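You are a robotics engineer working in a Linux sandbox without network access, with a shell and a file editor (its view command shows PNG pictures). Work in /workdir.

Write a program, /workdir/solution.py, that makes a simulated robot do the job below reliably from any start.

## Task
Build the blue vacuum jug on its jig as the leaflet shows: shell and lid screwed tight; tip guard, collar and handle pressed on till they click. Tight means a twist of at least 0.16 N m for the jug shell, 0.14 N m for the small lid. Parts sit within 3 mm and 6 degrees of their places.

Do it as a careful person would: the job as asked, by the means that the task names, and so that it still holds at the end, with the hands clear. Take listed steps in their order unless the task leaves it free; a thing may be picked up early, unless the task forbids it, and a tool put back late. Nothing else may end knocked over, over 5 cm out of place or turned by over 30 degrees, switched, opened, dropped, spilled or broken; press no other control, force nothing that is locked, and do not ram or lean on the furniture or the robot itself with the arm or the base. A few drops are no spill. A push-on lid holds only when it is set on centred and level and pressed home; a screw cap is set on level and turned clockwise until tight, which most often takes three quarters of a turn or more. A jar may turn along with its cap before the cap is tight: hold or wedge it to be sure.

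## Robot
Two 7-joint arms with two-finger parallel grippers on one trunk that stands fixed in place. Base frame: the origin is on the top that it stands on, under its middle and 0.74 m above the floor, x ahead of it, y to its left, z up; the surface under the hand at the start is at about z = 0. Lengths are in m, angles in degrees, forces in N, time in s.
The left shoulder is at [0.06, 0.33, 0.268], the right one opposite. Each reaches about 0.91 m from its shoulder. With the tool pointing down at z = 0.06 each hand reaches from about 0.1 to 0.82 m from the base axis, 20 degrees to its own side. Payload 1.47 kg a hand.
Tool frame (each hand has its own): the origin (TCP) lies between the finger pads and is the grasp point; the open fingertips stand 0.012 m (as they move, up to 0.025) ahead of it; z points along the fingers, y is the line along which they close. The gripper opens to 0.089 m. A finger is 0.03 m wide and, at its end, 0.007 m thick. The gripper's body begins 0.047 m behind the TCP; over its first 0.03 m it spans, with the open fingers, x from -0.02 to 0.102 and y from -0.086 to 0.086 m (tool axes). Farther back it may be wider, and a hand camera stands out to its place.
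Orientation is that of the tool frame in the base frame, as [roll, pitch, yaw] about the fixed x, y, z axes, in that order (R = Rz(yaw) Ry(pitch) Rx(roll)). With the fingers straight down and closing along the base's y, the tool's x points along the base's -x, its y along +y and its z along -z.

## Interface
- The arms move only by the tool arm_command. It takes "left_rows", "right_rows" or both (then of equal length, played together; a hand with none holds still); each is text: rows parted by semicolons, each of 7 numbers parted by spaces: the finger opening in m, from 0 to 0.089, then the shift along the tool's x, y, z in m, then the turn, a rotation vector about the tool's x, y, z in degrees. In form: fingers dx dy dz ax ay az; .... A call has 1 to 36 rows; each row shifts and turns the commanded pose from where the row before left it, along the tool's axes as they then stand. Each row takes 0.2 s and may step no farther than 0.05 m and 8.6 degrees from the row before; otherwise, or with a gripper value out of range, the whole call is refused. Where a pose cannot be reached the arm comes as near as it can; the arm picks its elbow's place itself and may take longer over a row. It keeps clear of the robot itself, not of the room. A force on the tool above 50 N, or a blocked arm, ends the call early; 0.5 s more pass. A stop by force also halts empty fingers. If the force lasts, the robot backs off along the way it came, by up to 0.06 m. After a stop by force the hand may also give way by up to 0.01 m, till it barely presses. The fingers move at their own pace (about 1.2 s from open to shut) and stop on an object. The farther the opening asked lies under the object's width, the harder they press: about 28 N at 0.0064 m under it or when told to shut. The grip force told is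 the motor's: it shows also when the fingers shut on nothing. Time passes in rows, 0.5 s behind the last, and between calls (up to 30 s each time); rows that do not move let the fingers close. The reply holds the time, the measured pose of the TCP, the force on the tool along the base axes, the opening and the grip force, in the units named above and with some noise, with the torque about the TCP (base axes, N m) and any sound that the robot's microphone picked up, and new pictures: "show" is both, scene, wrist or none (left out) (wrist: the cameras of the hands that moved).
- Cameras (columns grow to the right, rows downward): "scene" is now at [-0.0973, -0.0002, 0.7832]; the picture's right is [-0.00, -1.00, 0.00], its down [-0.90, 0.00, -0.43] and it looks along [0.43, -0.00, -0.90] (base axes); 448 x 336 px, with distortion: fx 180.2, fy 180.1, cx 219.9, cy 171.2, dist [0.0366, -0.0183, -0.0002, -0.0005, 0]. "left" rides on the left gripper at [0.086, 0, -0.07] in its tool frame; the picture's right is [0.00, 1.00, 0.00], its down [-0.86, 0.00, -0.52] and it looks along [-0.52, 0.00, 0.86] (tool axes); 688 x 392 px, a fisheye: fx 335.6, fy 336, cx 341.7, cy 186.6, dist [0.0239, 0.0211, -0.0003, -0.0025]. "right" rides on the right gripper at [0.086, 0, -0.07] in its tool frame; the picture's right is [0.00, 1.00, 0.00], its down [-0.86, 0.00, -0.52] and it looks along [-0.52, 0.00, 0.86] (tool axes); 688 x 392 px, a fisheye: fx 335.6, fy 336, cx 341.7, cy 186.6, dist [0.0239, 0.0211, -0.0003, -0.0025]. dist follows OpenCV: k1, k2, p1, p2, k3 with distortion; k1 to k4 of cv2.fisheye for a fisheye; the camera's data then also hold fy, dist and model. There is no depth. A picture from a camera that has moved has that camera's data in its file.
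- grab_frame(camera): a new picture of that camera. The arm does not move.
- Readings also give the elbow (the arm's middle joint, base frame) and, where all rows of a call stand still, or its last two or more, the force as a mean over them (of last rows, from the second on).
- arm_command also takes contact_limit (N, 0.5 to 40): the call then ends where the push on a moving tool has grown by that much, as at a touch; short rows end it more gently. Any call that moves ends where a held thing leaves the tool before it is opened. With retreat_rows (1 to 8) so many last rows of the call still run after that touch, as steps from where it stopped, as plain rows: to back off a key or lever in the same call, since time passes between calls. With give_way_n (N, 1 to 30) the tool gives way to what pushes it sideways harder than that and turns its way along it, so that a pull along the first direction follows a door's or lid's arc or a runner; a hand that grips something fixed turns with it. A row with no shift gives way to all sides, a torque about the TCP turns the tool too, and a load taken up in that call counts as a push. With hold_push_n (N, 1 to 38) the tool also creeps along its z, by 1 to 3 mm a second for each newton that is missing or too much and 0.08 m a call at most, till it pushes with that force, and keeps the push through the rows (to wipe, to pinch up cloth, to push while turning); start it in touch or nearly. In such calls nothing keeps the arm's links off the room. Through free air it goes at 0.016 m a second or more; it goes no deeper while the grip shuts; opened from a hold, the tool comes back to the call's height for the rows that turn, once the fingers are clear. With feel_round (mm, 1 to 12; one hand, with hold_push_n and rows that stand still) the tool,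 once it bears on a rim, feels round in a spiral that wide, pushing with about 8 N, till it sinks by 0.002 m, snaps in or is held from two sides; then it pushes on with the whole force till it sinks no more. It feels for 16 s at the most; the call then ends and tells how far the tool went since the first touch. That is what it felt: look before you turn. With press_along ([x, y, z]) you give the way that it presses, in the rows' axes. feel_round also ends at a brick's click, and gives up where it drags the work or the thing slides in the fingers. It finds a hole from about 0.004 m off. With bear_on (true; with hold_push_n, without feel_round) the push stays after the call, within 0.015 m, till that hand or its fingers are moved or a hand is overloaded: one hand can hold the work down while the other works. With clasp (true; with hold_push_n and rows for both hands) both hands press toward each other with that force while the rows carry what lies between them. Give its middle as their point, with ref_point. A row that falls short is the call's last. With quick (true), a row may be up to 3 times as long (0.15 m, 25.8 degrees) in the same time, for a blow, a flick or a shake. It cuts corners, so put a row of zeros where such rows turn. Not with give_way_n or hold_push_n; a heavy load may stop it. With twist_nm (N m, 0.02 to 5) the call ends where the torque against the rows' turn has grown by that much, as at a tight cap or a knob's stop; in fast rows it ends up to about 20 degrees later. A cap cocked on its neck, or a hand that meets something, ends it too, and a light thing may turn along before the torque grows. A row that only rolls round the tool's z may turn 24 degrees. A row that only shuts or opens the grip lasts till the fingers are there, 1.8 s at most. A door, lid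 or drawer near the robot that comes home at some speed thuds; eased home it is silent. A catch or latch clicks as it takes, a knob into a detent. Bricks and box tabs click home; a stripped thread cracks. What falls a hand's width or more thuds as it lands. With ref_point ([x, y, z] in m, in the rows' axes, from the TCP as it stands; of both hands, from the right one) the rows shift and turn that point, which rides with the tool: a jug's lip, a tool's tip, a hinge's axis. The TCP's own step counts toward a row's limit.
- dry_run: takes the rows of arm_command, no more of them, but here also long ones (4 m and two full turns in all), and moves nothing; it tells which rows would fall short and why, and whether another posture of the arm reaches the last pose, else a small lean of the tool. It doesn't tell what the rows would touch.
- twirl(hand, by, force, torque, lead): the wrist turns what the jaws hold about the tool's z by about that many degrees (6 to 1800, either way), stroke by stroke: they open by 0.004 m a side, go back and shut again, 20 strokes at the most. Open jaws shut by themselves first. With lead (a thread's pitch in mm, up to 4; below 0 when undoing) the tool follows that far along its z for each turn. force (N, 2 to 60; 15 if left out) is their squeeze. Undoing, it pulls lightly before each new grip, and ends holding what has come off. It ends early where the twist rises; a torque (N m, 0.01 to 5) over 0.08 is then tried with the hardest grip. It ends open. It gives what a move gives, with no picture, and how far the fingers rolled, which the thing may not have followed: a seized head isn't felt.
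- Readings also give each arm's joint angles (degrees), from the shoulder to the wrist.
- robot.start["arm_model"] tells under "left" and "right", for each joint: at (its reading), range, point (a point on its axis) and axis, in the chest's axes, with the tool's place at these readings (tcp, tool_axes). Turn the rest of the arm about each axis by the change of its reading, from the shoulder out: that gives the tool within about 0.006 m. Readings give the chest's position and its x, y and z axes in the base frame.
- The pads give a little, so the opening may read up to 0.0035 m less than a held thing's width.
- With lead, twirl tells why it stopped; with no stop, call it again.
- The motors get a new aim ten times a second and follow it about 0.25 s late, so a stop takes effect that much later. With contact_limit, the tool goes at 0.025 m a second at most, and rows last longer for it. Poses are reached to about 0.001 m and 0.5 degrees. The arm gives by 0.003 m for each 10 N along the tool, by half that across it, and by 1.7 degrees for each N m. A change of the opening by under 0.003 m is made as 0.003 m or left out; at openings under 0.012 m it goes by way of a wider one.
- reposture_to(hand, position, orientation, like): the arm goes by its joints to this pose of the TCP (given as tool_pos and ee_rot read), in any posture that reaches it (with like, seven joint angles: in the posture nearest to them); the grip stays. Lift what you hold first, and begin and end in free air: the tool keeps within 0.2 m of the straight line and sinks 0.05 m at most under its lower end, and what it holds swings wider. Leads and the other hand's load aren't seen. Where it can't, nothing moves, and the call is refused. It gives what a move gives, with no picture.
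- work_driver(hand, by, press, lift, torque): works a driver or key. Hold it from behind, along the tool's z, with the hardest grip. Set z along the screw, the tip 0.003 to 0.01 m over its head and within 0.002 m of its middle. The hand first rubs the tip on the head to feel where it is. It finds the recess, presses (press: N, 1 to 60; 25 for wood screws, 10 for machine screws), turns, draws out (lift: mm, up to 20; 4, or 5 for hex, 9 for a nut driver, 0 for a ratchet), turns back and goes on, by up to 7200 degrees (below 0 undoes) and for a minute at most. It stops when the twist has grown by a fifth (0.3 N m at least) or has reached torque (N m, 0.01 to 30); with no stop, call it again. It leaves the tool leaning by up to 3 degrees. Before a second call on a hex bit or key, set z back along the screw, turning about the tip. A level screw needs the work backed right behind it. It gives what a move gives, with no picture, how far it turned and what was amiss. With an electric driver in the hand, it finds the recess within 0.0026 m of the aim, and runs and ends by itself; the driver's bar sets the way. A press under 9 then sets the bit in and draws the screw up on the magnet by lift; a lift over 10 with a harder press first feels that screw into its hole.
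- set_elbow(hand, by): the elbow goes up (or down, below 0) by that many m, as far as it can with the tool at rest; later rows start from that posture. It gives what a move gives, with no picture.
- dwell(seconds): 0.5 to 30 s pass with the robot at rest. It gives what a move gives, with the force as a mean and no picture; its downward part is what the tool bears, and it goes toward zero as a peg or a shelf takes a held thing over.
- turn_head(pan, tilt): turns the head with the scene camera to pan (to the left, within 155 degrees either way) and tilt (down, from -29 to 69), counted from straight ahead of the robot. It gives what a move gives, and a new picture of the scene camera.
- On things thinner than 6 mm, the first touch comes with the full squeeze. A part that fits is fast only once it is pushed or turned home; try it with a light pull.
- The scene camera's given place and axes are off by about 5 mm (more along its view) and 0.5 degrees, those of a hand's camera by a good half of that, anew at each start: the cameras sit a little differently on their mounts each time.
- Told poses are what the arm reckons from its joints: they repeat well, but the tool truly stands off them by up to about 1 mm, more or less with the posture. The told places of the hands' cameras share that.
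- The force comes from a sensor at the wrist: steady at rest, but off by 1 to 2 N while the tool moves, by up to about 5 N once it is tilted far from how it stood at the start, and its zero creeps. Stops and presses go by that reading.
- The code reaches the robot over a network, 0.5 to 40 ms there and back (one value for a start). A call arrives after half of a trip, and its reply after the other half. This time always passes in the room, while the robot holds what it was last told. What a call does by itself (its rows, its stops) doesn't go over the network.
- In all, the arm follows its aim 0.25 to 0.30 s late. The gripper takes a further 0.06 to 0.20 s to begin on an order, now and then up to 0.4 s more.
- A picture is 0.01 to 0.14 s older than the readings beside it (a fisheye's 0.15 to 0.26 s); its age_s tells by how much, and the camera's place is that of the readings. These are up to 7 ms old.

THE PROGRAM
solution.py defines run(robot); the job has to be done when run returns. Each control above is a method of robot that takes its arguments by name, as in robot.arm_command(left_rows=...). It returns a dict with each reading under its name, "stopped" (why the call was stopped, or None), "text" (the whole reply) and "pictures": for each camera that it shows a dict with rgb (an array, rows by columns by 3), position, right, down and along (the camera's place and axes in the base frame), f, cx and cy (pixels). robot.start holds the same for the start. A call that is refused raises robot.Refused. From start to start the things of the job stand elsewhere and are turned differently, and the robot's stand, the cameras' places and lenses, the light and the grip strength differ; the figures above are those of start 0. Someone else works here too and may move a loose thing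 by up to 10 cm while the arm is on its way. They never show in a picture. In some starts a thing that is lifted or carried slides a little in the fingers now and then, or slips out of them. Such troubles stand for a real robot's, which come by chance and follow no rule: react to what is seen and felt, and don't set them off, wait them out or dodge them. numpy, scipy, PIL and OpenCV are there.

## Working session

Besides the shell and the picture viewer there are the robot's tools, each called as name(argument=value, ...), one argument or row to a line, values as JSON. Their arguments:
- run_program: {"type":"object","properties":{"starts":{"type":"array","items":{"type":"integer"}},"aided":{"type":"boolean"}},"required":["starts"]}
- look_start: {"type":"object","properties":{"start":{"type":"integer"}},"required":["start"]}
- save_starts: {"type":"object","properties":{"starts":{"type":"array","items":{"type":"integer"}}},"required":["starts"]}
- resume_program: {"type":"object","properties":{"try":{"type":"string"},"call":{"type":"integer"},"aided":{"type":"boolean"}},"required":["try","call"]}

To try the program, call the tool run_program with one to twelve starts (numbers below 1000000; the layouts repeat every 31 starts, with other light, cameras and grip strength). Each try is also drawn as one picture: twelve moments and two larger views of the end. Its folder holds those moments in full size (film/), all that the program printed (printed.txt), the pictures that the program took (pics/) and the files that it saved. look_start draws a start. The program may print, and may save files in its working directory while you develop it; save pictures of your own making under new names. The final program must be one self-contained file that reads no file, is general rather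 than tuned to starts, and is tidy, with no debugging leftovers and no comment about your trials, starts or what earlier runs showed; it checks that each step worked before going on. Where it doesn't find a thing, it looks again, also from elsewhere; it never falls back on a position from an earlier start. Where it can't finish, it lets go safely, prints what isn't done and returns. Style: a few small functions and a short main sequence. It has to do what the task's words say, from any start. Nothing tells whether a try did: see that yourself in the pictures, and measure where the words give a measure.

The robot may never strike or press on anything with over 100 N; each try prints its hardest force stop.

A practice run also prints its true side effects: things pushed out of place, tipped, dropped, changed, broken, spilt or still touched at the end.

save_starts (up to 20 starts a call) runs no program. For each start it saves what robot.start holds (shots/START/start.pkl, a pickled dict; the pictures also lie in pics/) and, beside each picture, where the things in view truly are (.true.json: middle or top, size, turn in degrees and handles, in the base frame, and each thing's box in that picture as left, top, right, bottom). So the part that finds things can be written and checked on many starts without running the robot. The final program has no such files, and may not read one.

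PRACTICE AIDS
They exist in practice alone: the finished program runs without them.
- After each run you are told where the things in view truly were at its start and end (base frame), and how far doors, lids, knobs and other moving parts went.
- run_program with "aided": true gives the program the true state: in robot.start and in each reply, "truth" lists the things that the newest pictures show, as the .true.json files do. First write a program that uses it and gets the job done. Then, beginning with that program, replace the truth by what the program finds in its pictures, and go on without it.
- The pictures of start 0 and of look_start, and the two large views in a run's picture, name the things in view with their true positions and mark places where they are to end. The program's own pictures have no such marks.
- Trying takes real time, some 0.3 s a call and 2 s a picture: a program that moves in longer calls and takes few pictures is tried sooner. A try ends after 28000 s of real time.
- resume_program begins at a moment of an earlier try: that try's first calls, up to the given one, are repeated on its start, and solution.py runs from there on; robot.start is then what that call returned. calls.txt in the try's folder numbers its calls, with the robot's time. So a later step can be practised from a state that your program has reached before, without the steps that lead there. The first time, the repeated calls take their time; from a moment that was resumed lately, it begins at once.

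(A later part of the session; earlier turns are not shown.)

```bash
cd /workdir && cat src/4_arms.py
```

```text
# ---------------------------------------------------------------- arms

CAMERA = Pose([0.086, 0, -0.07], turn("y", -31) @ turn("z", 90))
COLUMN = Shape([(0, 0), (68, 0), (80, 35), (80, 100), (62, 135), (62, 320), (0, 320)], rims=[(62, 320)])
PADS = 18
LONGEST_LEG = np.array([50, 50, 50, 50, 30, 30, 70])
BENDING = 0.25 * MM
POSTURES = np.array([[-0.7 * swing, -10, swing, 130, 0, 55, 0] for swing in (0, -30, 30, -60, 60)], float)


def finger_reach(opening):
    """How far the fingertips stand ahead of the TCP; the jaws swing on 55 mm links."""
    return math.sqrt(0.055 ** 2 - (opening / 2 - 0.009) ** 2) - 0.030


def hand_balls(opening):
    """Balls (x, y, z, radius; tool frame) that cover the hand, those of the pads first."""
    tip, half = finger_reach(opening), opening / 2
    balls = [(x, s * (half + r), tip - back, r) for s in (-1, 1) for x in (-0.011, 0, 0.011)
             for back, r in ((0.004, 0.004), (0.016, 0.006), (0.030, 0.007))]
    for s in (-1, 1):
        balls += [(0, s * (half + 0.014), tip - 0.047, 0.014), (0, s * (half + 0.030), tip - 0.070, 0.013)]
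        balls += [(x, s * 0.042, -0.059, 0.013) for x in (-0.015, 0.015)]
        balls += [(0, s * 0.022, z, 0.034) for z in (-0.080, -0.120)]
    balls += [(-0.04, 0, -0.098, 0.026), (0.055, 0, -0.105, 0.015), (0.088, 0, -0.080, 0.024)]
    balls += [(0, 0, z, 0.046) for z in (-0.170, -0.215, -0.255)]
    return np.array(balls)


def gap(balls, pose, solids):
    """The least gap between the solids and balls that ride with the pose."""
    return min((solid(pose.apply(balls[:, :3])) - balls[:, 3]).min() for solid in solids)


def hand_shape(opening):
    """The fingers and the hand's body, as far as they stand in the camera's way."""
    tip, half = finger_reach(opening) / MM, opening / 2 / MM
    finger = [(16, half + 0.5, half + 9, tip - 45, tip + 1), (13, half + 4, half + 18, tip - 60, tip - 7),
              (17, max(half - 14, 0), half + 42, -75, tip - 42), (36, 0, 57, -150, -45)]
    return Shape(blocks=[[(-x, x), sorted((s * inner, s * outer)), (back, front)]
                         for x, inner, outer, back, front in finger for s in (-1, 1)])


@dataclass
class Load:
    """A part in the hand, how it is held and its pose in the tool frame. `cost` tells how awkward the grip is, `rest`
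    is how the part can be set down from it, and `swing` how far it may swing (radians)."""
    part: Thing
    hold: "Hold"
    pose: Pose
    cost: float = 0.0
    rest: Pose = field(default_factory=Pose)
    sighting: Sighting = None
    swing: float = 0.0

    @property
    def balls(self):
        points = np.vstack(self.part.shape.hulls)
        points = self.pose.apply(points[np.linspace(0, len(points) - 1, 60).astype(int)])
        return np.column_stack([points, 2 * MM + self.swing * norm(points)])


class Chain:
    """Kinematics of one arm, for many postures at a time (joint angles in degrees)."""

    def __init__(self, model, chest):
        self.zero, self.range = np.array(model["at"]), np.array(model["range"])
        self.points = np.array(model["point"] + [model["tcp"]]) + chest
        self.axes = np.array(model["axis"]) / norm(model["axis"])[:, None]
        self.tool = np.array(model["tool_axes"]).T

    def forward(self, q):
        """Tool places and axes, and the joints' places and axes."""
        R, p = np.tile(np.eye(3), (len(q), 1, 1)), np.tile(self.points[0], (len(q), 1))
        places, axes = [], []
        for i, angle in enumerate(np.radians(q - self.zero).T[..., None, None]):
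            places.append(p)
            axes.append(R @ self.axes[i])
            cross = np.cross(np.eye(3), self.axes[i])
            R = R @ (np.eye(3) + np.sin(angle) * cross + (1 - np.cos(angle)) * (cross @ cross))
            p = p + R @ (self.points[i + 1] - self.points[i])
        return p, R @ self.tool, np.stack(places, 1), np.stack(axes, 1)

    def solve(self, poses, seeds, steps=25):
        """Postures near the seeds that reach the poses, and which of them do. Joint 3 stays as seeded."""
        goal_p, goal_R = np.array([g.p for g in poses]), np.array([g.R for g in poses])
        q = np.array(seeds, float)
        for _ in range(steps):
            p, R, places, axes = self.forward(q)
            error = np.hstack([goal_p - p, 0.3 * Rotation.from_matrix(goal_R @ R.transpose(0, 2, 1)).as_rotvec()])
            J = np.concatenate([np.cross(axes, p[:, None] - places), 0.3 * axes], 2)
            J[:, 2] = 0
            step = (J @ np.linalg.solve(J.transpose(0, 2, 1) @ J + 1e-4 * np.eye(6), error[..., None]))[..., 0]
            q += np.degrees(step) * np.minimum(1, 0.6 / (abs(step).max(1, keepdims=True) + 1e-9))
            q[:, ::2] = wrap(q[:, ::2])
        return q, (norm(error) < 0.5 * MM) & (self.slack(q) > 1)

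    def slack(self, q):
        return np.minimum(q - self.range[:, 0], self.range[:, 1] - q).min(1)

    def balls(self, q, hand):
        """Centres of balls that cover hand, wrist, forearm, elbow and upper arm, and their radii."""
        p, R, places, axes = self.forward(q)
        shoulder, elbow, wrist = places[:, 1], places[:, 3], places[:, 4]
        along = np.sign(((elbow - wrist) * axes[:, 4]).sum(1, keepdims=True)) * axes[:, 4]
        links = [wrist + k * along for k in (0, 0.08, 0.16, 0.24)]
        links += [elbow + k * axes[:, 3] for k in (-0.07, 0, 0.07)]
        links += [shoulder + k * (places[:, 2] - shoulder) for k in (0.65, 0.35)]
        centres = np.concatenate([p[:, None] + hand[:, :3] @ R.transpose(0, 2, 1), np.stack(links, 1)], 1)
        return centres, np.append(hand[:, 3], [0.062] * len(links))


class Arm:
    """One arm: its readings, its camera, straight moves of the tool and planned moves by the joints."""

    def __init__(self, cell, side):
        self.cell, self.side = cell, side
        self.chain = Chain(cell.robot.start["arm_model"][side], cell.robot.start["chest position"])
        self.shoulder = self.chain.points[0]
        self.outward = 1 if side == "left" else -1
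        self.opening = OPEN
        self.aimed = self.pose
        self.mount = Pose()
        self.load = None
        self.refused = np.full((1, 7), 999.0)

    def reading(self, name):
        return self.cell.readings[f"{self.side}_{name}"]

    @property
    def pose(self):
        return Pose(self.reading("tool_pos"), turn("xyz", self.reading("ee_rot")))

    @property
    def joints(self):
        return np.array(self.reading("joint angles"))

    @property
    def wound(self):
        """How far the wrist is turned clockwise from the middle of its range."""
        return -self.outward * self.joints[6]

    @property
    def width(self):
        return self.reading("grip_width")

    @property
    def force(self):
        return np.array(self.reading("force"))

    @property
    def load_pose(self):
        return self.pose @ self.load.pose

    def follow(self, poses, **options):
        """Lead the tool through the poses, one row for each. Rows count from the commanded pose, `aimed`."""
        steps = [a.inverse() @ b for a, b in zip([self.aimed, *poses], poses)]
        rows = [(self.opening, *step.p, *Rotation.from_matrix(step.R).as_rotvec(degrees=True)) for step in steps]
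        text = "; ".join(" ".join(f"{value:.6f}" for value in row) for row in rows)
        reply = self.cell.call("arm_command", **{f"{self.side}_rows": text}, **options)
        way, self.aimed = poses[-1].p - self.aimed.p, poses[-1]
        if "on the row's line" in reply["text"]:
            self.aimed = self.aimed.shifted(way * (way @ (self.pose.p - self.aimed.p)) / max(way @ way, 1e-12))
        elif "hold_push_n" in options and not reply["stopped"]:
            self.aimed = Pose(self.pose.p, self.aimed.R)
        elif reply["stopped"] or norm(self.pose.p - self.aimed.p) > 0.005 + MM * norm(self.force):
            self.aimed = self.pose
            why = reply["stopped"] or "it fell short"
            if "twist_nm" not in options or "left the tool" in why or "its limit" in why:
                self.halt(why)
        return reply

    def halt(self, why):
        """The arm runs on a little after a stop, and further rows count from where it comes to rest."""
        self.cell.call("dwell", seconds=0.5)
        self.aimed = self.pose
        raise Trouble(f"the {self.side} hand did not get there ({why})")

    def wait(self, rows=1, **options):
        return self.follow([self.aimed] * rows, **options)

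    def fingers(self, opening):
        self.opening = float(np.clip(opening, 0, OPEN))
        self.wait(2)

    def move(self, goal, step=0.02, **options):
        """Move the tool along a straight line; tells whether a touch ended the move."""
        now = self.aimed
        by = np.append(goal.p - now.p, Rotation.from_matrix(goal.R @ now.R.T).as_rotvec(degrees=True))
        count = int(np.clip(math.ceil(max(norm(by[:3]) / step, norm(by[3:]) / 6)), 1, 36))
        return bool(self.follow([nudged(now, by * (k + 1) / count) for k in range(count)], **options)["stopped"])

    def rise(self, height, step=0.02, **options):
        return self.move(self.aimed.shifted(height * UP), step, **options)

    def ease(self):
        """Take back a push that was held through a call."""
        self.wait(8, hold_push_n=1, give_way_n=1)

    def press(self, force, done):
        """Bear down step by step, up to that force or till `done(how far the tool has sunk)`, then ease off.
        The arm bends outward under the push, so its aim is led inward against that."""
        start, slack = self.pose.p, self.force
        inward = (self.shoulder - start) * [1, 1, 0] / norm((self.shoulder - start)[:2])
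        while (self.force - slack)[2] < force and not done(start[2] - self.pose.p[2]):
            aside = (start - self.pose.p + BENDING * (self.force - slack)) * [0.7, 0.7, 0]
            depth = np.clip((force - (self.force - slack)[2]) * BENDING, MM, 2 * MM)
            self.move(self.aimed.shifted(aside + depth * (0.4 * inward - UP)))
        self.move(Pose([*start[:2], self.pose.p[2] + 0.5 * MM], self.aimed.R), step=0.003)

    def twist(self, about, degrees, rate=6, **options):
        """Turn the tool clockwise about the vertical through a point; tells whether a torque ended the turn."""
        count = math.ceil(abs(degrees) / rate)
        poses = [self.aimed.spun(-degrees * (k + 1) / count, about) for k in range(count)]
        return bool(self.follow(poses, **options)["stopped"])

    def settle(self, goal, point=(0, 0, 0)):
        """Move to the goal, and correct what the arm's sag and coarse steps leave over at a point of the tool frame."""
        self.move(goal)
        miss = goal.apply(point) - self.pose.apply(point)
        if abs(miss).max() > 0.65 * MM:
            self.move(goal.shifted(miss.round(3) * (abs(miss) > 0.65 * MM)))

    def grasp(self, load, pose):
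        """Shut the fingers on a part that lies at `pose`; they centre it between them."""
        self.fingers(load.hold.width - load.hold.squeeze)
        beside = self.pose.inverse().apply((pose @ load.pose.inverse()).p) * [1, 0, 1]
        self.load = replace(load, pose=load.pose.shifted(beside))
        self.check_grip()

    def holds(self):
        """Whether the fingers stand and press as they should on the part that they took."""
        if not self.load:
            return False
        if self.reading("gripper_force") < 1:
            self.wait(3)
        hold = self.load.hold
        return -min(0.0035, 0.8 * hold.squeeze) < self.width - hold.width < 0.003 and self.reading("gripper_force") > 1

    def check_grip(self):
        if not self.holds():
            raise Trouble(f"the fingers stand at {self.width / MM:.1f} mm, not at {self.load.hold.width / MM:.1f}")

    def release(self):
        self.cell.last[self.load.part] = self.load_pose
        opening, self.load = self.load.hold.width + 0.009, None
        self.fingers(opening)

    def withdraw(self):
        """Draw the hand back along its fingers, or upward where there is no room behind it."""
        goals = [self.aimed.backed(back).shifted(up * UP) for back, up in ((0.057, 0), (0.04, 0.04), (0, 0.057))]
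        q, good = self.chain.solve(goals, [self.joints] * 3)
        goal = goals[np.argmax(np.minimum(self.room(q, self.cell.solids([self.cell.in_work])), 0.002) + good)]
        self.move(self.aimed.shifted(0.2 * (goal.p - self.aimed.p)), step=0.004)
        self.move(goal)

    def look(self, blinds=()):
        picture = self.wait(show="wrist")["pictures"][self.side]
        return View(picture, self.mount, [hand_shape(self.width).at(self.pose), *blinds])

    def room(self, q, solids, opening=None, load=None):
        """For each posture, the least gap to the solids, the bench and the robot itself."""
        hand = hand_balls(self.width if opening is None else opening)
        bare = len(hand)
        hand = np.vstack([hand, (load or self.load).balls]) if load or self.load else hand
        centres, radii = self.chain.balls(q, hand)
        gaps = np.min([solid(centres) for solid in solids], 0) - radii
        above = (centres[..., 2] - radii)[:, :bare]
        above[:, :PADS] += np.where(above[:, :PADS] > -2 * MM, 1, 0)
        column = COLUMN.distance(centres[:, :len(hand) + 2] - self.shoulder * [1, 1, 0]) - radii[:len(hand) + 2]
        other = self.cell.other(self)
        others, other_radii = other.chain.balls(other.joints[None], hand_balls(OPEN)[PADS:])
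        between = (norm(centres[:, PADS:, None] - others[0]) - radii[PADS:, None] - other_radii).min((1, 2))
        beside = (cylinder(Pose(other.shoulder), 0.085, -0.3, 0.05)(centres) - radii).min(1)
        return np.min([gaps.min(1), above.min(1), column.min(1), between - 0.03, beside - 0.01], 0)

    def allowed(self, q):
        """Which postures are neither folded far back nor like one that the robot has refused."""
        return (q[:, 1] > -60) & (abs(q[:, None, :6] - self.refused[:, :6]).max(2).min(1) > 5)

    def options(self, ways, solids, opening=None, load=None):
        """Rank the postures in which the arm can go each way (a list of tool poses) without a touch.

        Returns (cost, index of the way, posture at its first pose), the cheapest first."""
        index = np.repeat(np.arange(len(ways)), len(POSTURES))
        wrists = np.array([way[0].p - 0.25 * way[0].R[:, 2] for way in ways])[index] - self.shoulder
        q = np.tile(POSTURES, (len(ways), 1))
        q[:, 0] -= self.outward * np.degrees(np.arctan2(wrists[:, 1], wrists[:, 0]))
        cost, first = abs(q[:, 2]) / 60, None
        for k in range(len(ways[0])):
            before = q
            q, good = self.chain.solve([ways[i][k] for i in index], q, steps=12 if k else 35)
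            room = self.room(q, solids, opening, load)
            good &= (room > 0.002) & self.allowed(q) & ((k == 0) | (abs(q - before).max(1) < 70))
            cost = cost + np.maximum(0, 1 - room / 0.025) ** 2 * 8 + np.maximum(0, 1 - self.chain.slack(q) / 25) * 2
            cost = cost + np.maximum(0, 1 - q[:, 3] / 60) * 4 + np.maximum(0, -45 - q[:, 1]) / 5 + abs(q[:, 6]) / 200
            first = (first if k else q)[good]
            q, cost, index = q[good], cost[good], index[good]
            if not len(q):
                return []
        return [(cost[i], index[i], first[i]) for i in np.argsort(cost)]

    def route(self, goal, solids):
        """The postures of a clear way from the present one to `goal`, a low one with a load; empty if there is none."""
        ends, solids = np.array([self.joints, goal]), [*solids, lambda points: points[..., 2]]
        shifts = [(x, y, z) for z in (0.05, 0.12, 0.22)
                  for x, y in ((0, 0), (0.07, 0), (-0.07, 0), (0, 0.07), (0, -0.07))]
        poses = [Pose(p + by, R) for p, R in zip(*self.chain.forward(ends)[:2]) for by in shifts]
        vias, good = self.chain.solve(poses, np.repeat(ends, len(shifts), 0), steps=15)
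        rests = [[pan, lift - 25, 0, 115 - lift, 0, 65 + 2 * lift, ends[:, 6].mean()]
                 for pan in (0, 30, 60) for lift in (-5, 10)]
        nodes = np.vstack([ends, vias[good], rests])
        load = self.load and replace(self.load, swing=0.2)
        gaps = self.room(nodes, solids, load=load)
        usable = (gaps > 0.015) & self.allowed(nodes) | (np.arange(len(nodes)) < 2)
        nodes, gaps = nodes[usable], np.minimum(0.02, gaps[usable] - 0.003)
        heights = self.chain.forward(nodes)[0][:, 2] * bool(load)
        lengths = norm((nodes[:, None] - nodes) * [1, 1, 1, 1, 0.4, 0.6, 0.2]) + 25 + 400 * heights
        clear = set()
        while True:
            total, before = dijkstra(lengths, indices=0, return_predecessors=True)
            if total[1] > 1e4:
                return []
            path = [1]
            while path[0]:
                path.insert(0, before[path[0]])
            for a, b in set(zip(path, path[1:])) - clear:
                t = np.linspace(0, 1, 5 + int(abs(nodes[a] - nodes[b]).max() / 2))
                along = np.clip(np.minimum(t, 1 - t) * lengths[a, b] / 60 - 0.3, 0, 1)
                wanted = along * 0.02 + (1 - along) * np.where(t < 0.5, gaps[a], gaps[b])
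                if (self.room(nodes[a] + np.outer(t, nodes[b] - nodes[a]), solids, load=load) >= wanted).all():
                    clear.add((a, b))
                else:
                    lengths[a, b] = 1e5
            if clear.issuperset(zip(path, path[1:])):
                return list(nodes[path])

    def travel(self, goal, solids):
        """Go by the joints to the posture `goal`, in legs too short to stray far; tells whether it got there."""
        path = self.route(goal, solids)
        legs = [np.linspace(a, b, 2 + int(abs((b - a) / LONGEST_LEG).max()))[1:] for a, b in zip(path, path[1:])]
        for q in itertools.chain(*legs):
            pose = Pose(*(part[0] for part in self.chain.forward(q[None])[:2]))
            try:
                reply = self.cell.call("reposture_to", hand=self.side, position=pose.p.tolist(), like=q.tolist(),
                                       orientation=Rotation.from_matrix(pose.R).as_euler("xyz", degrees=True).tolist())
            except self.cell.robot.Refused:
                self.refused = np.vstack([self.refused, q])
                return False
            self.aimed = pose
            if reply["stopped"]:
                self.halt(reply["stopped"])
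        return bool(path)

    def go(self, ways, skip=()):
        """Go to the first pose of the best of the ways that can be reached; returns that way, or None."""
        for _, index, q in self.options(ways, self.cell.solids(skip))[:8]:
            if self.travel(q, self.cell.solids()):
                return ways[index]
        return None
```

```bash
cd /workdir && cat src/5_cell.py
```

```text
# ---------------------------------------------------------------- the work cell

SEARCH_ORDER = [JIG, LEAFLET, SHELL, GASKET, RING, STRAINER, LID, COLLAR, CAP, CUSHION, GUARD, STAND, LINER, CUP]
OVERVIEWS = [(0.30, 0.10), (0.30, -0.10), (0.30, 0.38), (0.30, -0.34), (0.47, 0.36), (0.17, 0.12), (0.47, -0.34),
             (0.36, 0.50), (0.17, -0.14), (0.42, 0.0), (0.55, 0.44), (0.55, -0.44), (0.20, 0.48), (0.20, -0.48)]
TILES, TILE = list(itertools.product((0.12, 0.36, 0.58), (-0.46, -0.15, 0.15, 0.46))), np.array([0.16, 0.16, 0.015])
HEAD_POLE = cylinder(Pose([-0.01, 0, 0]), 0.06, 0, 0.9)
HALF_BENCH = 0.63


class Cell:
    """The robot with its latest readings, and where the things on its bench are known to be. `in_work` is the part
    whose place would be in doubt after a trouble, and `engaged` the one whose thread has taken."""

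    def __init__(self, robot):
        self.robot, self.readings = robot, dict(robot.start)
        self.arms = [Arm(self, "left"), Arm(self, "right")]
        self.where, self.last = {}, {}
        self.missing = set(SEARCH_ORDER)
        self.built, self.in_work, self.engaged = [], None, None
        self.heard = ""
        centres, radii = self.arms[0].chain.balls(self.arms[0].joints[None], hand_balls(OPEN))
        self.wall = max(HALF_BENCH - 0.1, (centres[..., 1] + radii).max() + 0.01)

    def call(self, name, **arguments):
        reply = getattr(self.robot, name)(**arguments)
        self.readings.update(reply)
        self.heard += "".join(line for line in reply["text"].splitlines() if line.startswith("heard"))
        return reply

    def enter(self, thing, pose):
        """Note where a thing is. The handle and its stand tell each other's places."""
        self.where[thing] = pose
        self.missing.discard(thing)
        if thing is STAND:
            self.where[HANDLE] = pose @ ON_STAND
        elif thing is HANDLE and abs(pose.p[2]) < 0.003 and pose.tilt < 3:
            self.where[STAND] = STAND.settled(pose @ ON_STAND.inverse())

    def lose(self, thing):
        """The thing is no longer known to be where it was."""
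        if thing in self.where:
            self.last[thing] = self.where.pop(thing)
        self.missing.add(thing)

    def other(self, arm):
        return self.arms[arm is self.arms[0]]

    def solids(self, skip=(), where=None):
        """What an arm has to keep clear of. While things are missing, that is all the space they could fill."""
        solids = [thing.solid(pose) for thing, pose in (where or self.where).items() if thing not in skip]
        wall = self.where[JIG].p[1] + HALF_BENCH if JIG in self.where else self.wall
        solids += [HEAD_POLE, lambda points: wall - points[..., 1]]
        if self.missing:
            span = max(thing.span for thing in self.missing) + 0.01
            solids += [cylinder(self.where[part], 0.05, 0, part.shape.height + span) for part in self.built]
            solids.append(lambda points: points[..., 2] - span)
        return solids

    def blinds(self, but):
        return [thing.solid(pose) for thing, pose in self.where.items() if thing is not but]

    def park(self, arm):
        rests = [Pose([x, y * arm.outward, 0.36], tool_down(0)) for x, y in ((0.33, 0.36), (0.38, 0.30))]
        if not any(norm(arm.pose.p - rest.p) < 0.01 or arm.go([[rest]]) for rest in rests):
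            raise Trouble(f"the {arm.side} arm finds no way to its rest")

    def overview(self, spot, views):
        """Add a picture from above that spot to the views, if a hand gets there."""
        arm = self.arms[bool(spot[1] < 0)]
        self.park(self.other(arm))
        for lean in (-31, -15, -45):
            tools = [tool_down(yaw, lean) for yaw in (0, 180)]
            if arm.go([[Pose([*spot, 0] - R @ CAMERA.apply(0.45 * UP), R)] for R in tools]):
                views.append(arm.look())
                for thing in self.where:
                    self.mark(thing, views[-1:])
                return

    def search(self, things, least):
        """Look from above one spot after another, `least` of them at least, till the things are found."""
        views = []
        for spot in OVERVIEWS:
            self.overview(spot, views)
            if len(views) >= least and self.identify(things, views):
                break
        for arm in self.arms:
            self.park(arm)
        if not self.missing.isdisjoint([JIG, LEAFLET]):
            raise Trouble("the jig or the leaflet is not found")

    def mark(self, thing, views):
        for view in views:
            if thing is LEAFLET:
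                view.blinds.append(thing.solid(self.where[thing]))
            elif thing is not CUP:
                view.claim(thing.shape, self.where[thing])

    def hints(self, thing):
        """Places worth a look for a thing that others may hide: the cup under the liner, the leaflet behind the jig."""
        if thing is CUP and LINER in self.where:
            return [Pose(self.where[LINER].p * [1, 1, 0])]
        if thing is LEAFLET and JIG in self.where:
            return [Pose(self.where[JIG].p + [0.19, aside, 0]) for aside in (-0.08, 0, 0.08)]
        return []

    def identify(self, things, views):
        """Enter those of the missing things that the views show; tells whether that was all of them."""
        for thing in [thing for thing in things if thing in self.missing]:
            hints = self.hints(thing)
            pose = find(thing, views, hints)
            if pose and min(norm((thing.middle(pose) - view.pose.p)[:2]) for view in views) > 0.2:
                self.overview(thing.middle(pose)[:2], views)
                pose = find(thing, views, hints)
            if pose:
                self.enter(thing, thing.settled(pose))
                self.mark(thing, views)
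        return self.missing.isdisjoint(things)

    def masked_look(self, arm):
        """A picture in which the robot and the known things on the bench are left out."""
        view = arm.look(self.blinds(None))
        view.claim(hand_shape(arm.width), arm.pose)
        for each in self.arms:
            view.claim(COLUMN, Pose(each.shoulder * [1, 1, 0]))
        for thing, pose in self.where.items():
            if thing not in (JIG, *self.built):
                (view.claim if thing.shape.height > 0.05 else view.discount)(thing.shape, pose)
        return view

    def look_around(self, point, distance):
        """Pictures of a place from up to four sides."""
        views, arms = [], sorted(self.arms, key=lambda arm: norm(arm.shoulder - point))
        for yaw in heading(point - arms[0].shoulder) + np.array([-135, -45, 45, 135]):
            tools = [tool_down(yaw + aside, lean) for lean in (0, -15) for aside in (0, -20, 20)]
            for arm, away in itertools.product(arms, distance + np.array([0, 0.05, 0.1, 0.18])):
                self.park(self.other(arm))
                if arm.go([[Pose(point - R @ CAMERA.apply([0, -0.1 * away, away]), R)] for R in tools]):
                    if arm.opening < OPEN:
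                        arm.fingers(OPEN)
                    views.append(self.masked_look(arm))
                    break
        return views

    def scan(self, thing, middle, half, hints):
        """The rating and the pose of what looks most like the thing, with its lowest point in a box."""
        views = self.look_around(middle + thing.span / 4 * UP, 0.2 + half[0] / 3)
        if len(views) < 2:
            return 0, None
        poses = [view.locate(thing, hint, 0.003) for hint in hints for view in views]
        poses += hunt(thing, views, np.maximum(middle - half, [-1, -1, 0]), middle + half)
        poses = [fit_all(thing.shape, pose, views) for pose in poses]
        solids = [*self.blinds(None), lambda points: points[..., 2]]
        return max(((rating(thing, pose, views, solids), pose) for pose in poses), key=lambda rated: rated[0])

    def recover(self, thing, places=()):
        """Hunt for a thing that may lie any way up: in the places given as (middle, half size, poses worth a try),
        then near where it last was, then all over the bench. What looks like it gets a closer look."""
        jig = self.where[JIG]
        last = thing.middle(self.last.get(thing, jig))[:2]
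        spots = [last, *sorted(np.array(TILES) + [0, jig.p[1]], key=lambda spot: norm(spot - last))]
        best, found = 0.6 * thing.likely, None
        for middle, half, hints in [*places, *((np.append(spot, TILE[2]), TILE, []) for spot in spots)]:
            score, pose = self.scan(thing, middle, half, hints)
            if score > 0.6 * thing.likely:
                lowest = thing.middle(pose) - thing.shape.depth(pose.R) * UP
                score, pose = self.scan(thing, lowest, np.array([0.015, 0.015, 0.006]), [pose])
            if score > best:
                best, found = score, pose
            if best > thing.likely:
                break
        for arm in self.arms:
            self.park(arm)
        if not found:
            raise Trouble(f"the {thing.name} is not found")
        self.enter(thing, thing.settled(found))

    def study_jig(self, arm, stations):
        """Pictures of the jig from the stations, each given as a heading and a height of the tool."""
        self.park(self.other(arm))
        jig, views = self.where[JIG], []
        for yaw, height in stations:
            yaw += heading(jig.p - arm.shoulder)
            for up in (0, 0.03, 0.08):
                if arm.go([[Pose(jig.p + (height + up) * UP, tool_down(yaw + d))] for d in (0, -20, 20)]):
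                    views.append(arm.look(self.blinds(JIG)))
                    break
        return views

    def get_ready(self):
        """Find all things, and find out how each hand's camera sits on its mount."""
        for arm in self.arms:
            arm.rise(0.38 - arm.pose.p[2])
        self.search([JIG, LEAFLET], least=2)
        views = {arm: self.study_jig(arm, [(-45, 0.2), (135, 0.2)]) for arm in self.arms}
        for arm in self.arms:
            arm.mount, self.where[JIG] = calibrate(views[arm], self.where[JIG])
        self.lose(LEAFLET)
        self.search(SEARCH_ORDER, least=4)
        for thing in [thing for thing in SEARCH_ORDER if thing in self.missing]:
            self.recover(thing)
        for arm in self.arms:
            views[arm] += self.study_jig(arm, [(90, 0.075), (-90, 0.075)])
            arm.mount, self.where[JIG] = calibrate(views[arm], self.where[JIG])
```

```bash
cd /workdir && cat src/6_steps.py
```

```text
# ---------------------------------------------------------------- the leaflet's steps

TIGHT = 0.32
PAD_SPOTS = [(0, 0.008), (0, 0.005), (0.008, 0.006), (-0.008, 0.006), (0.011, 0.004), (-0.011, 0.004)]


@dataclass(eq=False)
class Hold:
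    """A way to grip a part, in its own frame: the fingertips go down to `tips`, where it is `width` wide."""
    tips: float
    width: float
    squeeze: float = 0.007
    along: float = 0.0
    aside: float = 0.0
    yaws: tuple = range(0, 360, 10)
    leans: tuple = (0, 20, -20, 35, -35, -50)

    @property
    def opening(self):
        return min(OPEN, self.width + 0.013)

    def tool(self, yaw, lean, aside=0.0):
        """The tool's pose on the part. A leaning pad holds it near its lowest corner."""
        R = tool_down(yaw, lean)
        corner = 0.015 * np.sign(lean) * R[:, 0]
        beyond = (corner + 0.012 * R[:, 2]) * [1, 1, 0] * (0.6 if abs(lean) < 40 else 1)
        place = [self.along, 0, self.tips] + aside * R[:, 1] + beyond
        return Pose(place - corner - finger_reach(self.width) * R[:, 2], R)

    def loads(self, part, leans):
        hand = hand_balls(self.width)[PADS:]
        tools = [self.tool(*way) for way in itertools.product(self.yaws, leans, {self.aside, -self.aside})]
        return [Load(part, self, tool.inverse(), (180 - tool.tilt) / 30) for tool in tools
                if gap(hand, tool, [part.shape.distance]) > 0]

    def headroom(self, tool):
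        """How far the hand stays above the bench while its fingers shut."""
        tips = tool.p[2] + tool.R[2] @ [0, 0, finger_reach(self.width)]
        corner = tips - abs(tool.R[2, :2]) @ [0.015, self.opening / 2 + 0.007]
        return min(corner, gap(hand_balls(self.opening)[PADS:], tool, [lambda points: points[:, 2]]) - 0.003)

    def landing(self, part, tool):
        """The most upright pose in which the part can be let go on the bench, with the tool at that pose on it."""
        axis = np.cross(UP, tool.R[:, 2])
        for tilt in range(0, 180, 5):
            R = Rotation.from_rotvec(tilt * axis / (norm(axis) + 1e-9), degrees=True).as_matrix()
            rest = Pose(max(0, part.shape.depth(R) - R[2] @ part.shape.middle) * UP, R)
            if (rest @ tool).tilt > 120 and self.headroom(rest @ tool) > -0.003:
                return rest.shifted(max(0, -self.headroom(rest @ tool)) * UP)
        return rest

    def pinches(self, part, pose, solids):
        """Grips from all sides for a part that has tumbled to that pose, if need be with a corner of the pads."""
        hand, shut = hand_balls(self.opening), hand_balls(self.width) - [0, 0, 0, 2.5 * MM]
        for yaw, lean in itertools.product(self.yaws, range(-175, 180, 10)):
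            R = tool_down(yaw, lean)
            point = [self.along, 0, min(self.tips + 0.004, part.shape.height - MM)] + self.aside * R[:, 1]
            for edge, depth in PAD_SPOTS if (pose.R @ R)[2, 2] < -0.45 and abs((pose.R @ R)[2, 1]) < 0.4 else ():
                tool = Pose(point + R @ [edge, 0, depth - finger_reach(self.width)], R)
                if (self.headroom(pose @ tool) > 0 and gap(hand, pose @ tool, solids) > 0.002
                        and gap(shut, tool, [part.shape.distance]) > 0):
                    rest = self.landing(part, tool)
                    awkward = (360 - (pose @ tool).tilt - (rest @ tool).tilt) / 30 + abs(edge) / 0.005
                    yield Load(part, self, tool.inverse(), rest.tilt / 4 + awkward, rest)


def lower(arm, pose, depth):
    """Lower the load gently, to `depth` under that pose at most; returns how far above the pose it came to bear."""
    height = math.inf
    while 0.003 < arm.load_pose.p[2] - pose.p[2] < height - 0.001 or height == math.inf:
        height = arm.load_pose.p[2] - pose.p[2]
        arm.rise(-height - depth, step=0.003, contact_limit=4)
    arm.check_grip()
    return arm.load_pose.p[2] - pose.p[2]


def lower_in(arm, pose, depth):
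    """Lower the load to that pose; where it bears too high, lift it and try again a little aside."""
    above, heights = arm.aimed, []
    for aside in sorted(square(0.002, MM), key=norm)[:21]:
        if heights:
            arm.rise(above.p[2] - arm.aimed.p[2])
            arm.move(above.shifted(aside))
        heights.append(lower(arm, pose, depth))
        if heights[-1] < max(0.0045, max(heights) - 0.005):
            return heights[-1]
    raise Trouble(f"it stays {min(heights) / MM:.0f} mm too high")


def set_on(arm, step, seat):
    lower_in(arm, seat.shifted((step.touch - step.home) * UP), step.touch - step.home + MM)


def stir_on(arm, step, seat):
    """A ring swings between the pads where it catches, so it is led down over the rim in small circles."""
    lower(arm, seat.shifted((step.touch - step.home) * UP), 0)
    centre, rounds = arm.aimed, np.tile(circle(1.5 * MM, 0, 6), (6, 1))[:35]
    arm.follow([centre.shifted(aside - 0.2 * MM * k * UP) for k, aside in enumerate([*rounds, np.zeros(3)])])
    lower(arm, seat, MM)


def drop_onto_hexagon(arm, step, seat):
    """Turn the cap under a light push till its socket takes the jig's hexagon."""
    for _ in range(2):
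        if arm.load_pose.p[2] > step.home + 2.5 * MM:
            arm.twist(seat.p, 66, rate=3, hold_push_n=5, twist_nm=0.12)
            arm.ease()
    if arm.load_pose.p[2] > step.home + 2.5 * MM:
        raise Trouble("it does not drop onto the hexagon")


def clicks(arm, sink):
    """Push harder and harder till there is a click, or till the hand has sunk that far without one."""
    try:
        arm.press(43, lambda sunk: "snap" in arm.cell.heard or sunk > sink)
    except Trouble:
        if "snap" not in arm.cell.heard:  # the jolt of a click may trip the force stop
            raise
    return "snap" in arm.cell.heard


def touch_top(arm, step, seat):
    """Let go of the part and set the fingertips on its top."""
    opening, along = step.pushed_by
    top = Pose(seat.apply([along, 0, step.part.shape.height + finger_reach(opening)]), tool_down(arm.pose.yaw))
    arm.release()
    arm.rise(top.p[2] + 0.016 - arm.pose.p[2], step=0.006)
    arm.fingers(opening)
    arm.settle(top.shifted(0.014 * UP))
    arm.rise(-0.015, step=0.004, contact_limit=4)
    return top


def press_top(arm, step, seat):
    touch_top(arm, step, seat)
    if not clicks(arm, 0.005):
        raise Trouble("it does not click")


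def press(arm, step, seat):
    """Push the part home in the grip. Where it slides in the fingers instead, push on its top."""
    if not clicks(arm, 0.003):
        press_top(arm, step, seat)


def tamp(arm, step, seat):
    """A soft ring slides in the light grip where it drags, so it is pushed down from above."""
    touch_top(arm, step, seat)
    arm.press(10, lambda sunk: sunk > 0.012)


def screw(arm, step, seat):
    """Turn it clockwise by half turns till it is tight."""
    arm.cell.engaged = step.part
    for _ in range(7):
        slack = arm.reading("moment")[2]
        stiff = arm.twist(seat.p, np.clip(110 - arm.wound, 12, 180), hold_push_n=5, twist_nm=0.1)
        while stiff and abs(arm.reading("moment")[2] - slack) < TIGHT and arm.wound < 150:
            arm.twist(seat.p, 2, hold_push_n=5)
        if abs(arm.reading("moment")[2] - slack) >= TIGHT:
            if arm.load_pose.p[2] > step.home + 2 * MM:
                raise Trouble("it is stiff before it is down")
            arm.ease()
            return
        arm.ease()
        regrip(arm, step, seat)
    raise Trouble("it does not get tight")


def regrip(arm, step, seat):
    """Let go, turn the hand back by half a turn above the part, and grip it again."""
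    pose = Pose([*seat.p[:2], arm.load_pose.p[2]], turn("z", arm.load_pose.yaw))
    load = Load(step.part, step.hold, step.hold.tool(arm.pose.yaw + 180 - pose.yaw, 0).inverse())
    arm.release()
    arm.rise(0.024)
    arm.twist(arm.aimed.p, -180, rate=15)
    arm.settle(pose @ load.pose.inverse())
    arm.grasp(load, pose)


@dataclass(eq=False)
class Step:
    """How a part goes on. Its underside is clear of the jug above `clear`, first bears on it at `touch` and ends at
    `home`. It is lined up with `base`, held with one of the `leans` and brought home by the `actions`. `spare` is
    a second hold, good only for moving it about the bench. `pushed_by` is the opening of the fingers that push on its
    top, and where along it they do."""
    part: Thing
    hold: Hold
    clear: float
    touch: float
    home: float
    actions: tuple = (set_on,)
    base: Thing = JIG
    leans: tuple = (0,)
    beside: float = 0.0
    headings: tuple = range(0, 360, 30)
    spare: Hold = None
    pushed_by: tuple = (0.0, 0.0)

    def seats(self, jig):
        return [jig @ Pose([0, self.beside, self.home], turn("z", yaw)) for yaw in self.headings]

    @property
    def fastens(self):
        return self.actions[-1] in (press, press_top, screw)

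    def sits(self, pose, seat, play):
        """Whether the pose is the seat's, with that much play to the sides."""
        off = self.part.middle(pose) - self.part.middle(seat)
        turned = self.part in (COLLAR, HANDLE) and abs(wrap(pose.yaw - seat.yaw)) > 6
        return norm(off[:2]) < play and abs(off[2]) < 0.003 and pose.tilt < 6 and not turned


COARSE = range(0, 360, 20)
BESIDE_LUGS = (-40, -20, 0, 20, 40, 140, 160, 180, 200, 220)
NECK_LEANS = (0, 20, -20, 45, -45, 70, -70, 90, -90)
STEPS = [
    Step(CAP, Hold(0.0125, 0.0796), 0.018, 0.017, 0.012, (set_on, drop_onto_hexagon), spare=Hold(0, 0.036)),
    Step(GUARD, Hold(0.004, 0.0148), 0.032, 0.023, 0.0225, (set_on, press)),
    Step(CUSHION, Hold(0.003, 0.0348, squeeze=0.0018), 0.034, 0.0345, 0.022, (stir_on, tamp), pushed_by=(0.019, 0)),
    Step(LINER, Hold(0.122, 0.038, yaws=COARSE, leans=NECK_LEANS), 0.034, 0.026, 0.026, leans=NECK_LEANS,
         spare=Hold(0.040, 0.0696, leans=(90, -90, 75, -75))),
    Step(GASKET, Hold(0.005, 0.008, squeeze=0.005, aside=0.0175, leans=(20, -20, 35, -35)), 0.162, 0.154, 0.1535,
         leans=(20, -20), base=LINER),
    Step(SHELL, Hold(0.124, 0.0508, yaws=COARSE, leans=NECK_LEANS), 0.165, 0.029, 0.024, (set_on, screw),
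         spare=Hold(0.082, 0.083, leans=(90, -90))),
    Step(RING, Hold(0, 0.0608), 0.165, 0.163, 0.144, (stir_on,)),
    Step(COLLAR, Hold(0.018, 0.058, yaws=BESIDE_LUGS), 0.165, 0.150, 0.149, (set_on, press), headings=[-90],
         pushed_by=(0.046, 0)),
    Step(HANDLE, Hold(0.1055, 0.0149, along=0.010, yaws=(0, 180), leans=(0,)), 0.081, 0.068, 0.068, (set_on, press_top),
         beside=0.0572, headings=[-90], pushed_by=(0, 0.009),
         spare=Hold(0.078, 0.008, squeeze=0.008, along=-0.023, yaws=(90, 270))),
    Step(STRAINER, Hold(0.037, 0.041), 0.185, 0.1465, 0.129, spare=Hold(0.010, 0.0267)),
    Step(LID, Hold(0.017, 0.059, yaws=BESIDE_LUGS), 0.185, 0.1763, 0.1723, (set_on, screw), headings=[-90],
         spare=Hold(0.003, 0.042)),
]
STEP_OF = {step.part: step for step in STEPS}


# ---------------------------------------------------------------- planning

def taking(tool):
    return [tool.backed(0.06), tool, tool.shifted(0.06 * UP)]


def seating(cell, step, load):
    """Ways to bring the load onto the jug: from above, to the first touch, and on through a first turn."""
    ways, turns = [], (25, 50, 75) if step.part in (CAP, SHELL, LID) else ()
    for seat in step.seats(cell.where[JIG]):
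        down = seat.shifted((step.touch - step.home) * UP) @ load.pose.inverse()
        above = down.shifted((step.clear + 0.04 - step.touch) * UP)
        ways.append([above, down, *(down.spun(-angle, seat.p) for angle in turns)])
    return ways


def putting(spots, load):
    """Ways to set the load down on one of the spots, turned any way."""
    return [taking(spot.spun(yaw, load.part.middle(spot)) @ load.rest @ load.pose.inverse())[::-1]
            for spot in spots for yaw in range(0, 360, 360 if load.part is HANDLE else 30)]


def plans(cell, loads, onward, skip=(), where=None, count=5):
    """(arm, load, posture) for the best ways to take a part such that one of the ways `onward(load)` is open."""
    grips = [(load, (where or cell.where)[load.part] @ load.pose.inverse()) for load in loads]
    grips = [(load, taking(tool)) for load, tool in grips if tool.tilt > 115 and load.hold.headroom(tool) > -MM]
    if not grips:
        return []
    loads, ways = zip(*grips)
    part, opening = loads[0].part, loads[0].hold.opening
    near = cell.solids([part, STAND] if loads[0].hold is STEP_OF[HANDLE].hold else [part], where)
    picks = [(cost + loads[i].cost, arm, i, q) for arm in cell.arms for cost, i, q in arm.options(ways, near, opening)]
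    found, tried = [], set()
    for cost, arm, i, q in sorted(picks, key=lambda pick: pick[0]):
        if (arm, i) in tried or len(found) == count or len(tried) == 40:
            continue
        tried.add((arm, i))
        rest = arm.options(onward(loads[i]), cell.solids([part, *skip], where), opening, loads[i])
        if rest and arm.route(q, cell.solids((), where)):
            found.append((cost + rest[0][0], arm, loads[i], q))
    return [plan[1:] for plan in sorted(found, key=lambda plan: plan[0])]


def seat_plans(cell, step, count=5, lying_at=None):
    """Plans to take the part straight to the jug, for when all steps before it are done."""
    before = {earlier.part: earlier.seats(cell.where[JIG])[0] for earlier in STEPS[:STEPS.index(step)]}
    where = {**cell.where, **before, step.part: lying_at or cell.where[step.part]}
    return plans(cell, step.hold.loads(step.part, step.leans), lambda load: seating(cell, step, load), [JIG, *before],
                 where, count)


def free_places(cell, part):
    """Places on the bench, first those where the hand has the most room."""
    jig = cell.where[JIG]
    places = bench_grid([(0.16, 0.5), (max(-0.5, jig.p[1] - 0.5), 0.55)], 0, 0.02).reshape(-1, 3)
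    solids = cell.solids([part]) + [cylinder(jig, 0.09, 0, 0.2)]
    solids += [cylinder(Pose(arm.shoulder), 0.11, -0.3, 0) for arm in cell.arms]
    room = np.min([solid(places) for solid in solids], 0)
    scores = np.minimum(room, 0.14) - 0.08 * norm(places - jig.p)
    scores[room < part.shape.radius + 0.02] = -1
    while scores.max() > -1:
        place = places[scores.argmax()]
        scores[norm(places - place) < 0.10] = -1
        yield place


def goals(cell, step, upright):
    """Poses in which to set a part down, upright or lying. The liner and the handle need their holders to stand."""
    part = step.part
    if upright and part in HOLDERS:
        return [cell.where[HOLDERS[part][0]] @ HOLDERS[part][1]]
    if not upright and not part.tumbled:
        return []
    rest = Pose() if upright else part.tumbled[0][0]
    spots = (Pose(place - part.middle(rest) * [1, 1, 0]) @ rest for place in free_places(cell, part))
    return list(itertools.islice((spot for spot in spots if not upright or seat_plans(cell, step, 1, spot)), 5))


def holder(part, spots):
    """The thing that a part is set into at those spots, if any."""
    return HOLDERS[part][:1] if part in HOLDERS and spots[0].tilt < 45 else ()


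def restagings(cell, step):
    """The grips by which a part may be moved and whether it is to end upright, the better ones first."""
    part, pose = step.part, cell.where[step.part]
    yield step.hold.loads(part, step.hold.leans), True
    for hold in filter(None, (step.hold, step.spare)):
        if not part.tumbled:
            most = 1 if part is HANDLE else max(pose.tilt - 20, 30)
            yield [load for load in hold.pinches(part, pose, cell.solids([part])) if load.rest.tilt < most], True
        elif pose.tilt > 45:
            yield hold.loads(part, hold.leans), False


def restage_plans(cell, step):
    """Plans to move a part to a better place, as upright as can be done, and the poses to aim for."""
    for loads, upright in restagings(cell, step):
        spots = goals(cell, step, upright)
        found = spots and plans(cell, loads, lambda load: putting(spots, load), holder(step.part, spots))
        if found:
            return found, spots
    return [], []


def draggings(cell, part):
    """Ways for shut fingers to draw a part along by its top, first those that leave the most room around it."""
    pose, solids = cell.where[part], cell.solids([part])
    points = pose.apply(np.vstack(part.shape.hulls))
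    highest = points[points[:, 2] > points[:, 2].max() - MM]
    top = highest[norm(highest - highest.mean(0)).argmin()] + finger_reach(0) * UP

    def room(offsets):
        return np.min([solid(part.middle(pose) + offsets) for solid in solids], 0)

    least, around = min(0.8 * room(np.zeros((1, 3)))[0], part.shape.radius), circle(part.shape.radius + 0.015, 0, 24)
    shifts = [shift for shift in circle(0.025, 0, 12) if room(np.linspace(0, shift, 9)).min() > least]
    shifts.sort(key=lambda shift: -np.sqrt(np.maximum(room(around + shift), 0)).sum())
    return [[Pose(top + by, tool_down(heading(shift) + yaw)) for by in (0.045 * UP, 0, shift)]
            for shift in shifts[:3] for yaw in (0, 180, 90, -90)]
```

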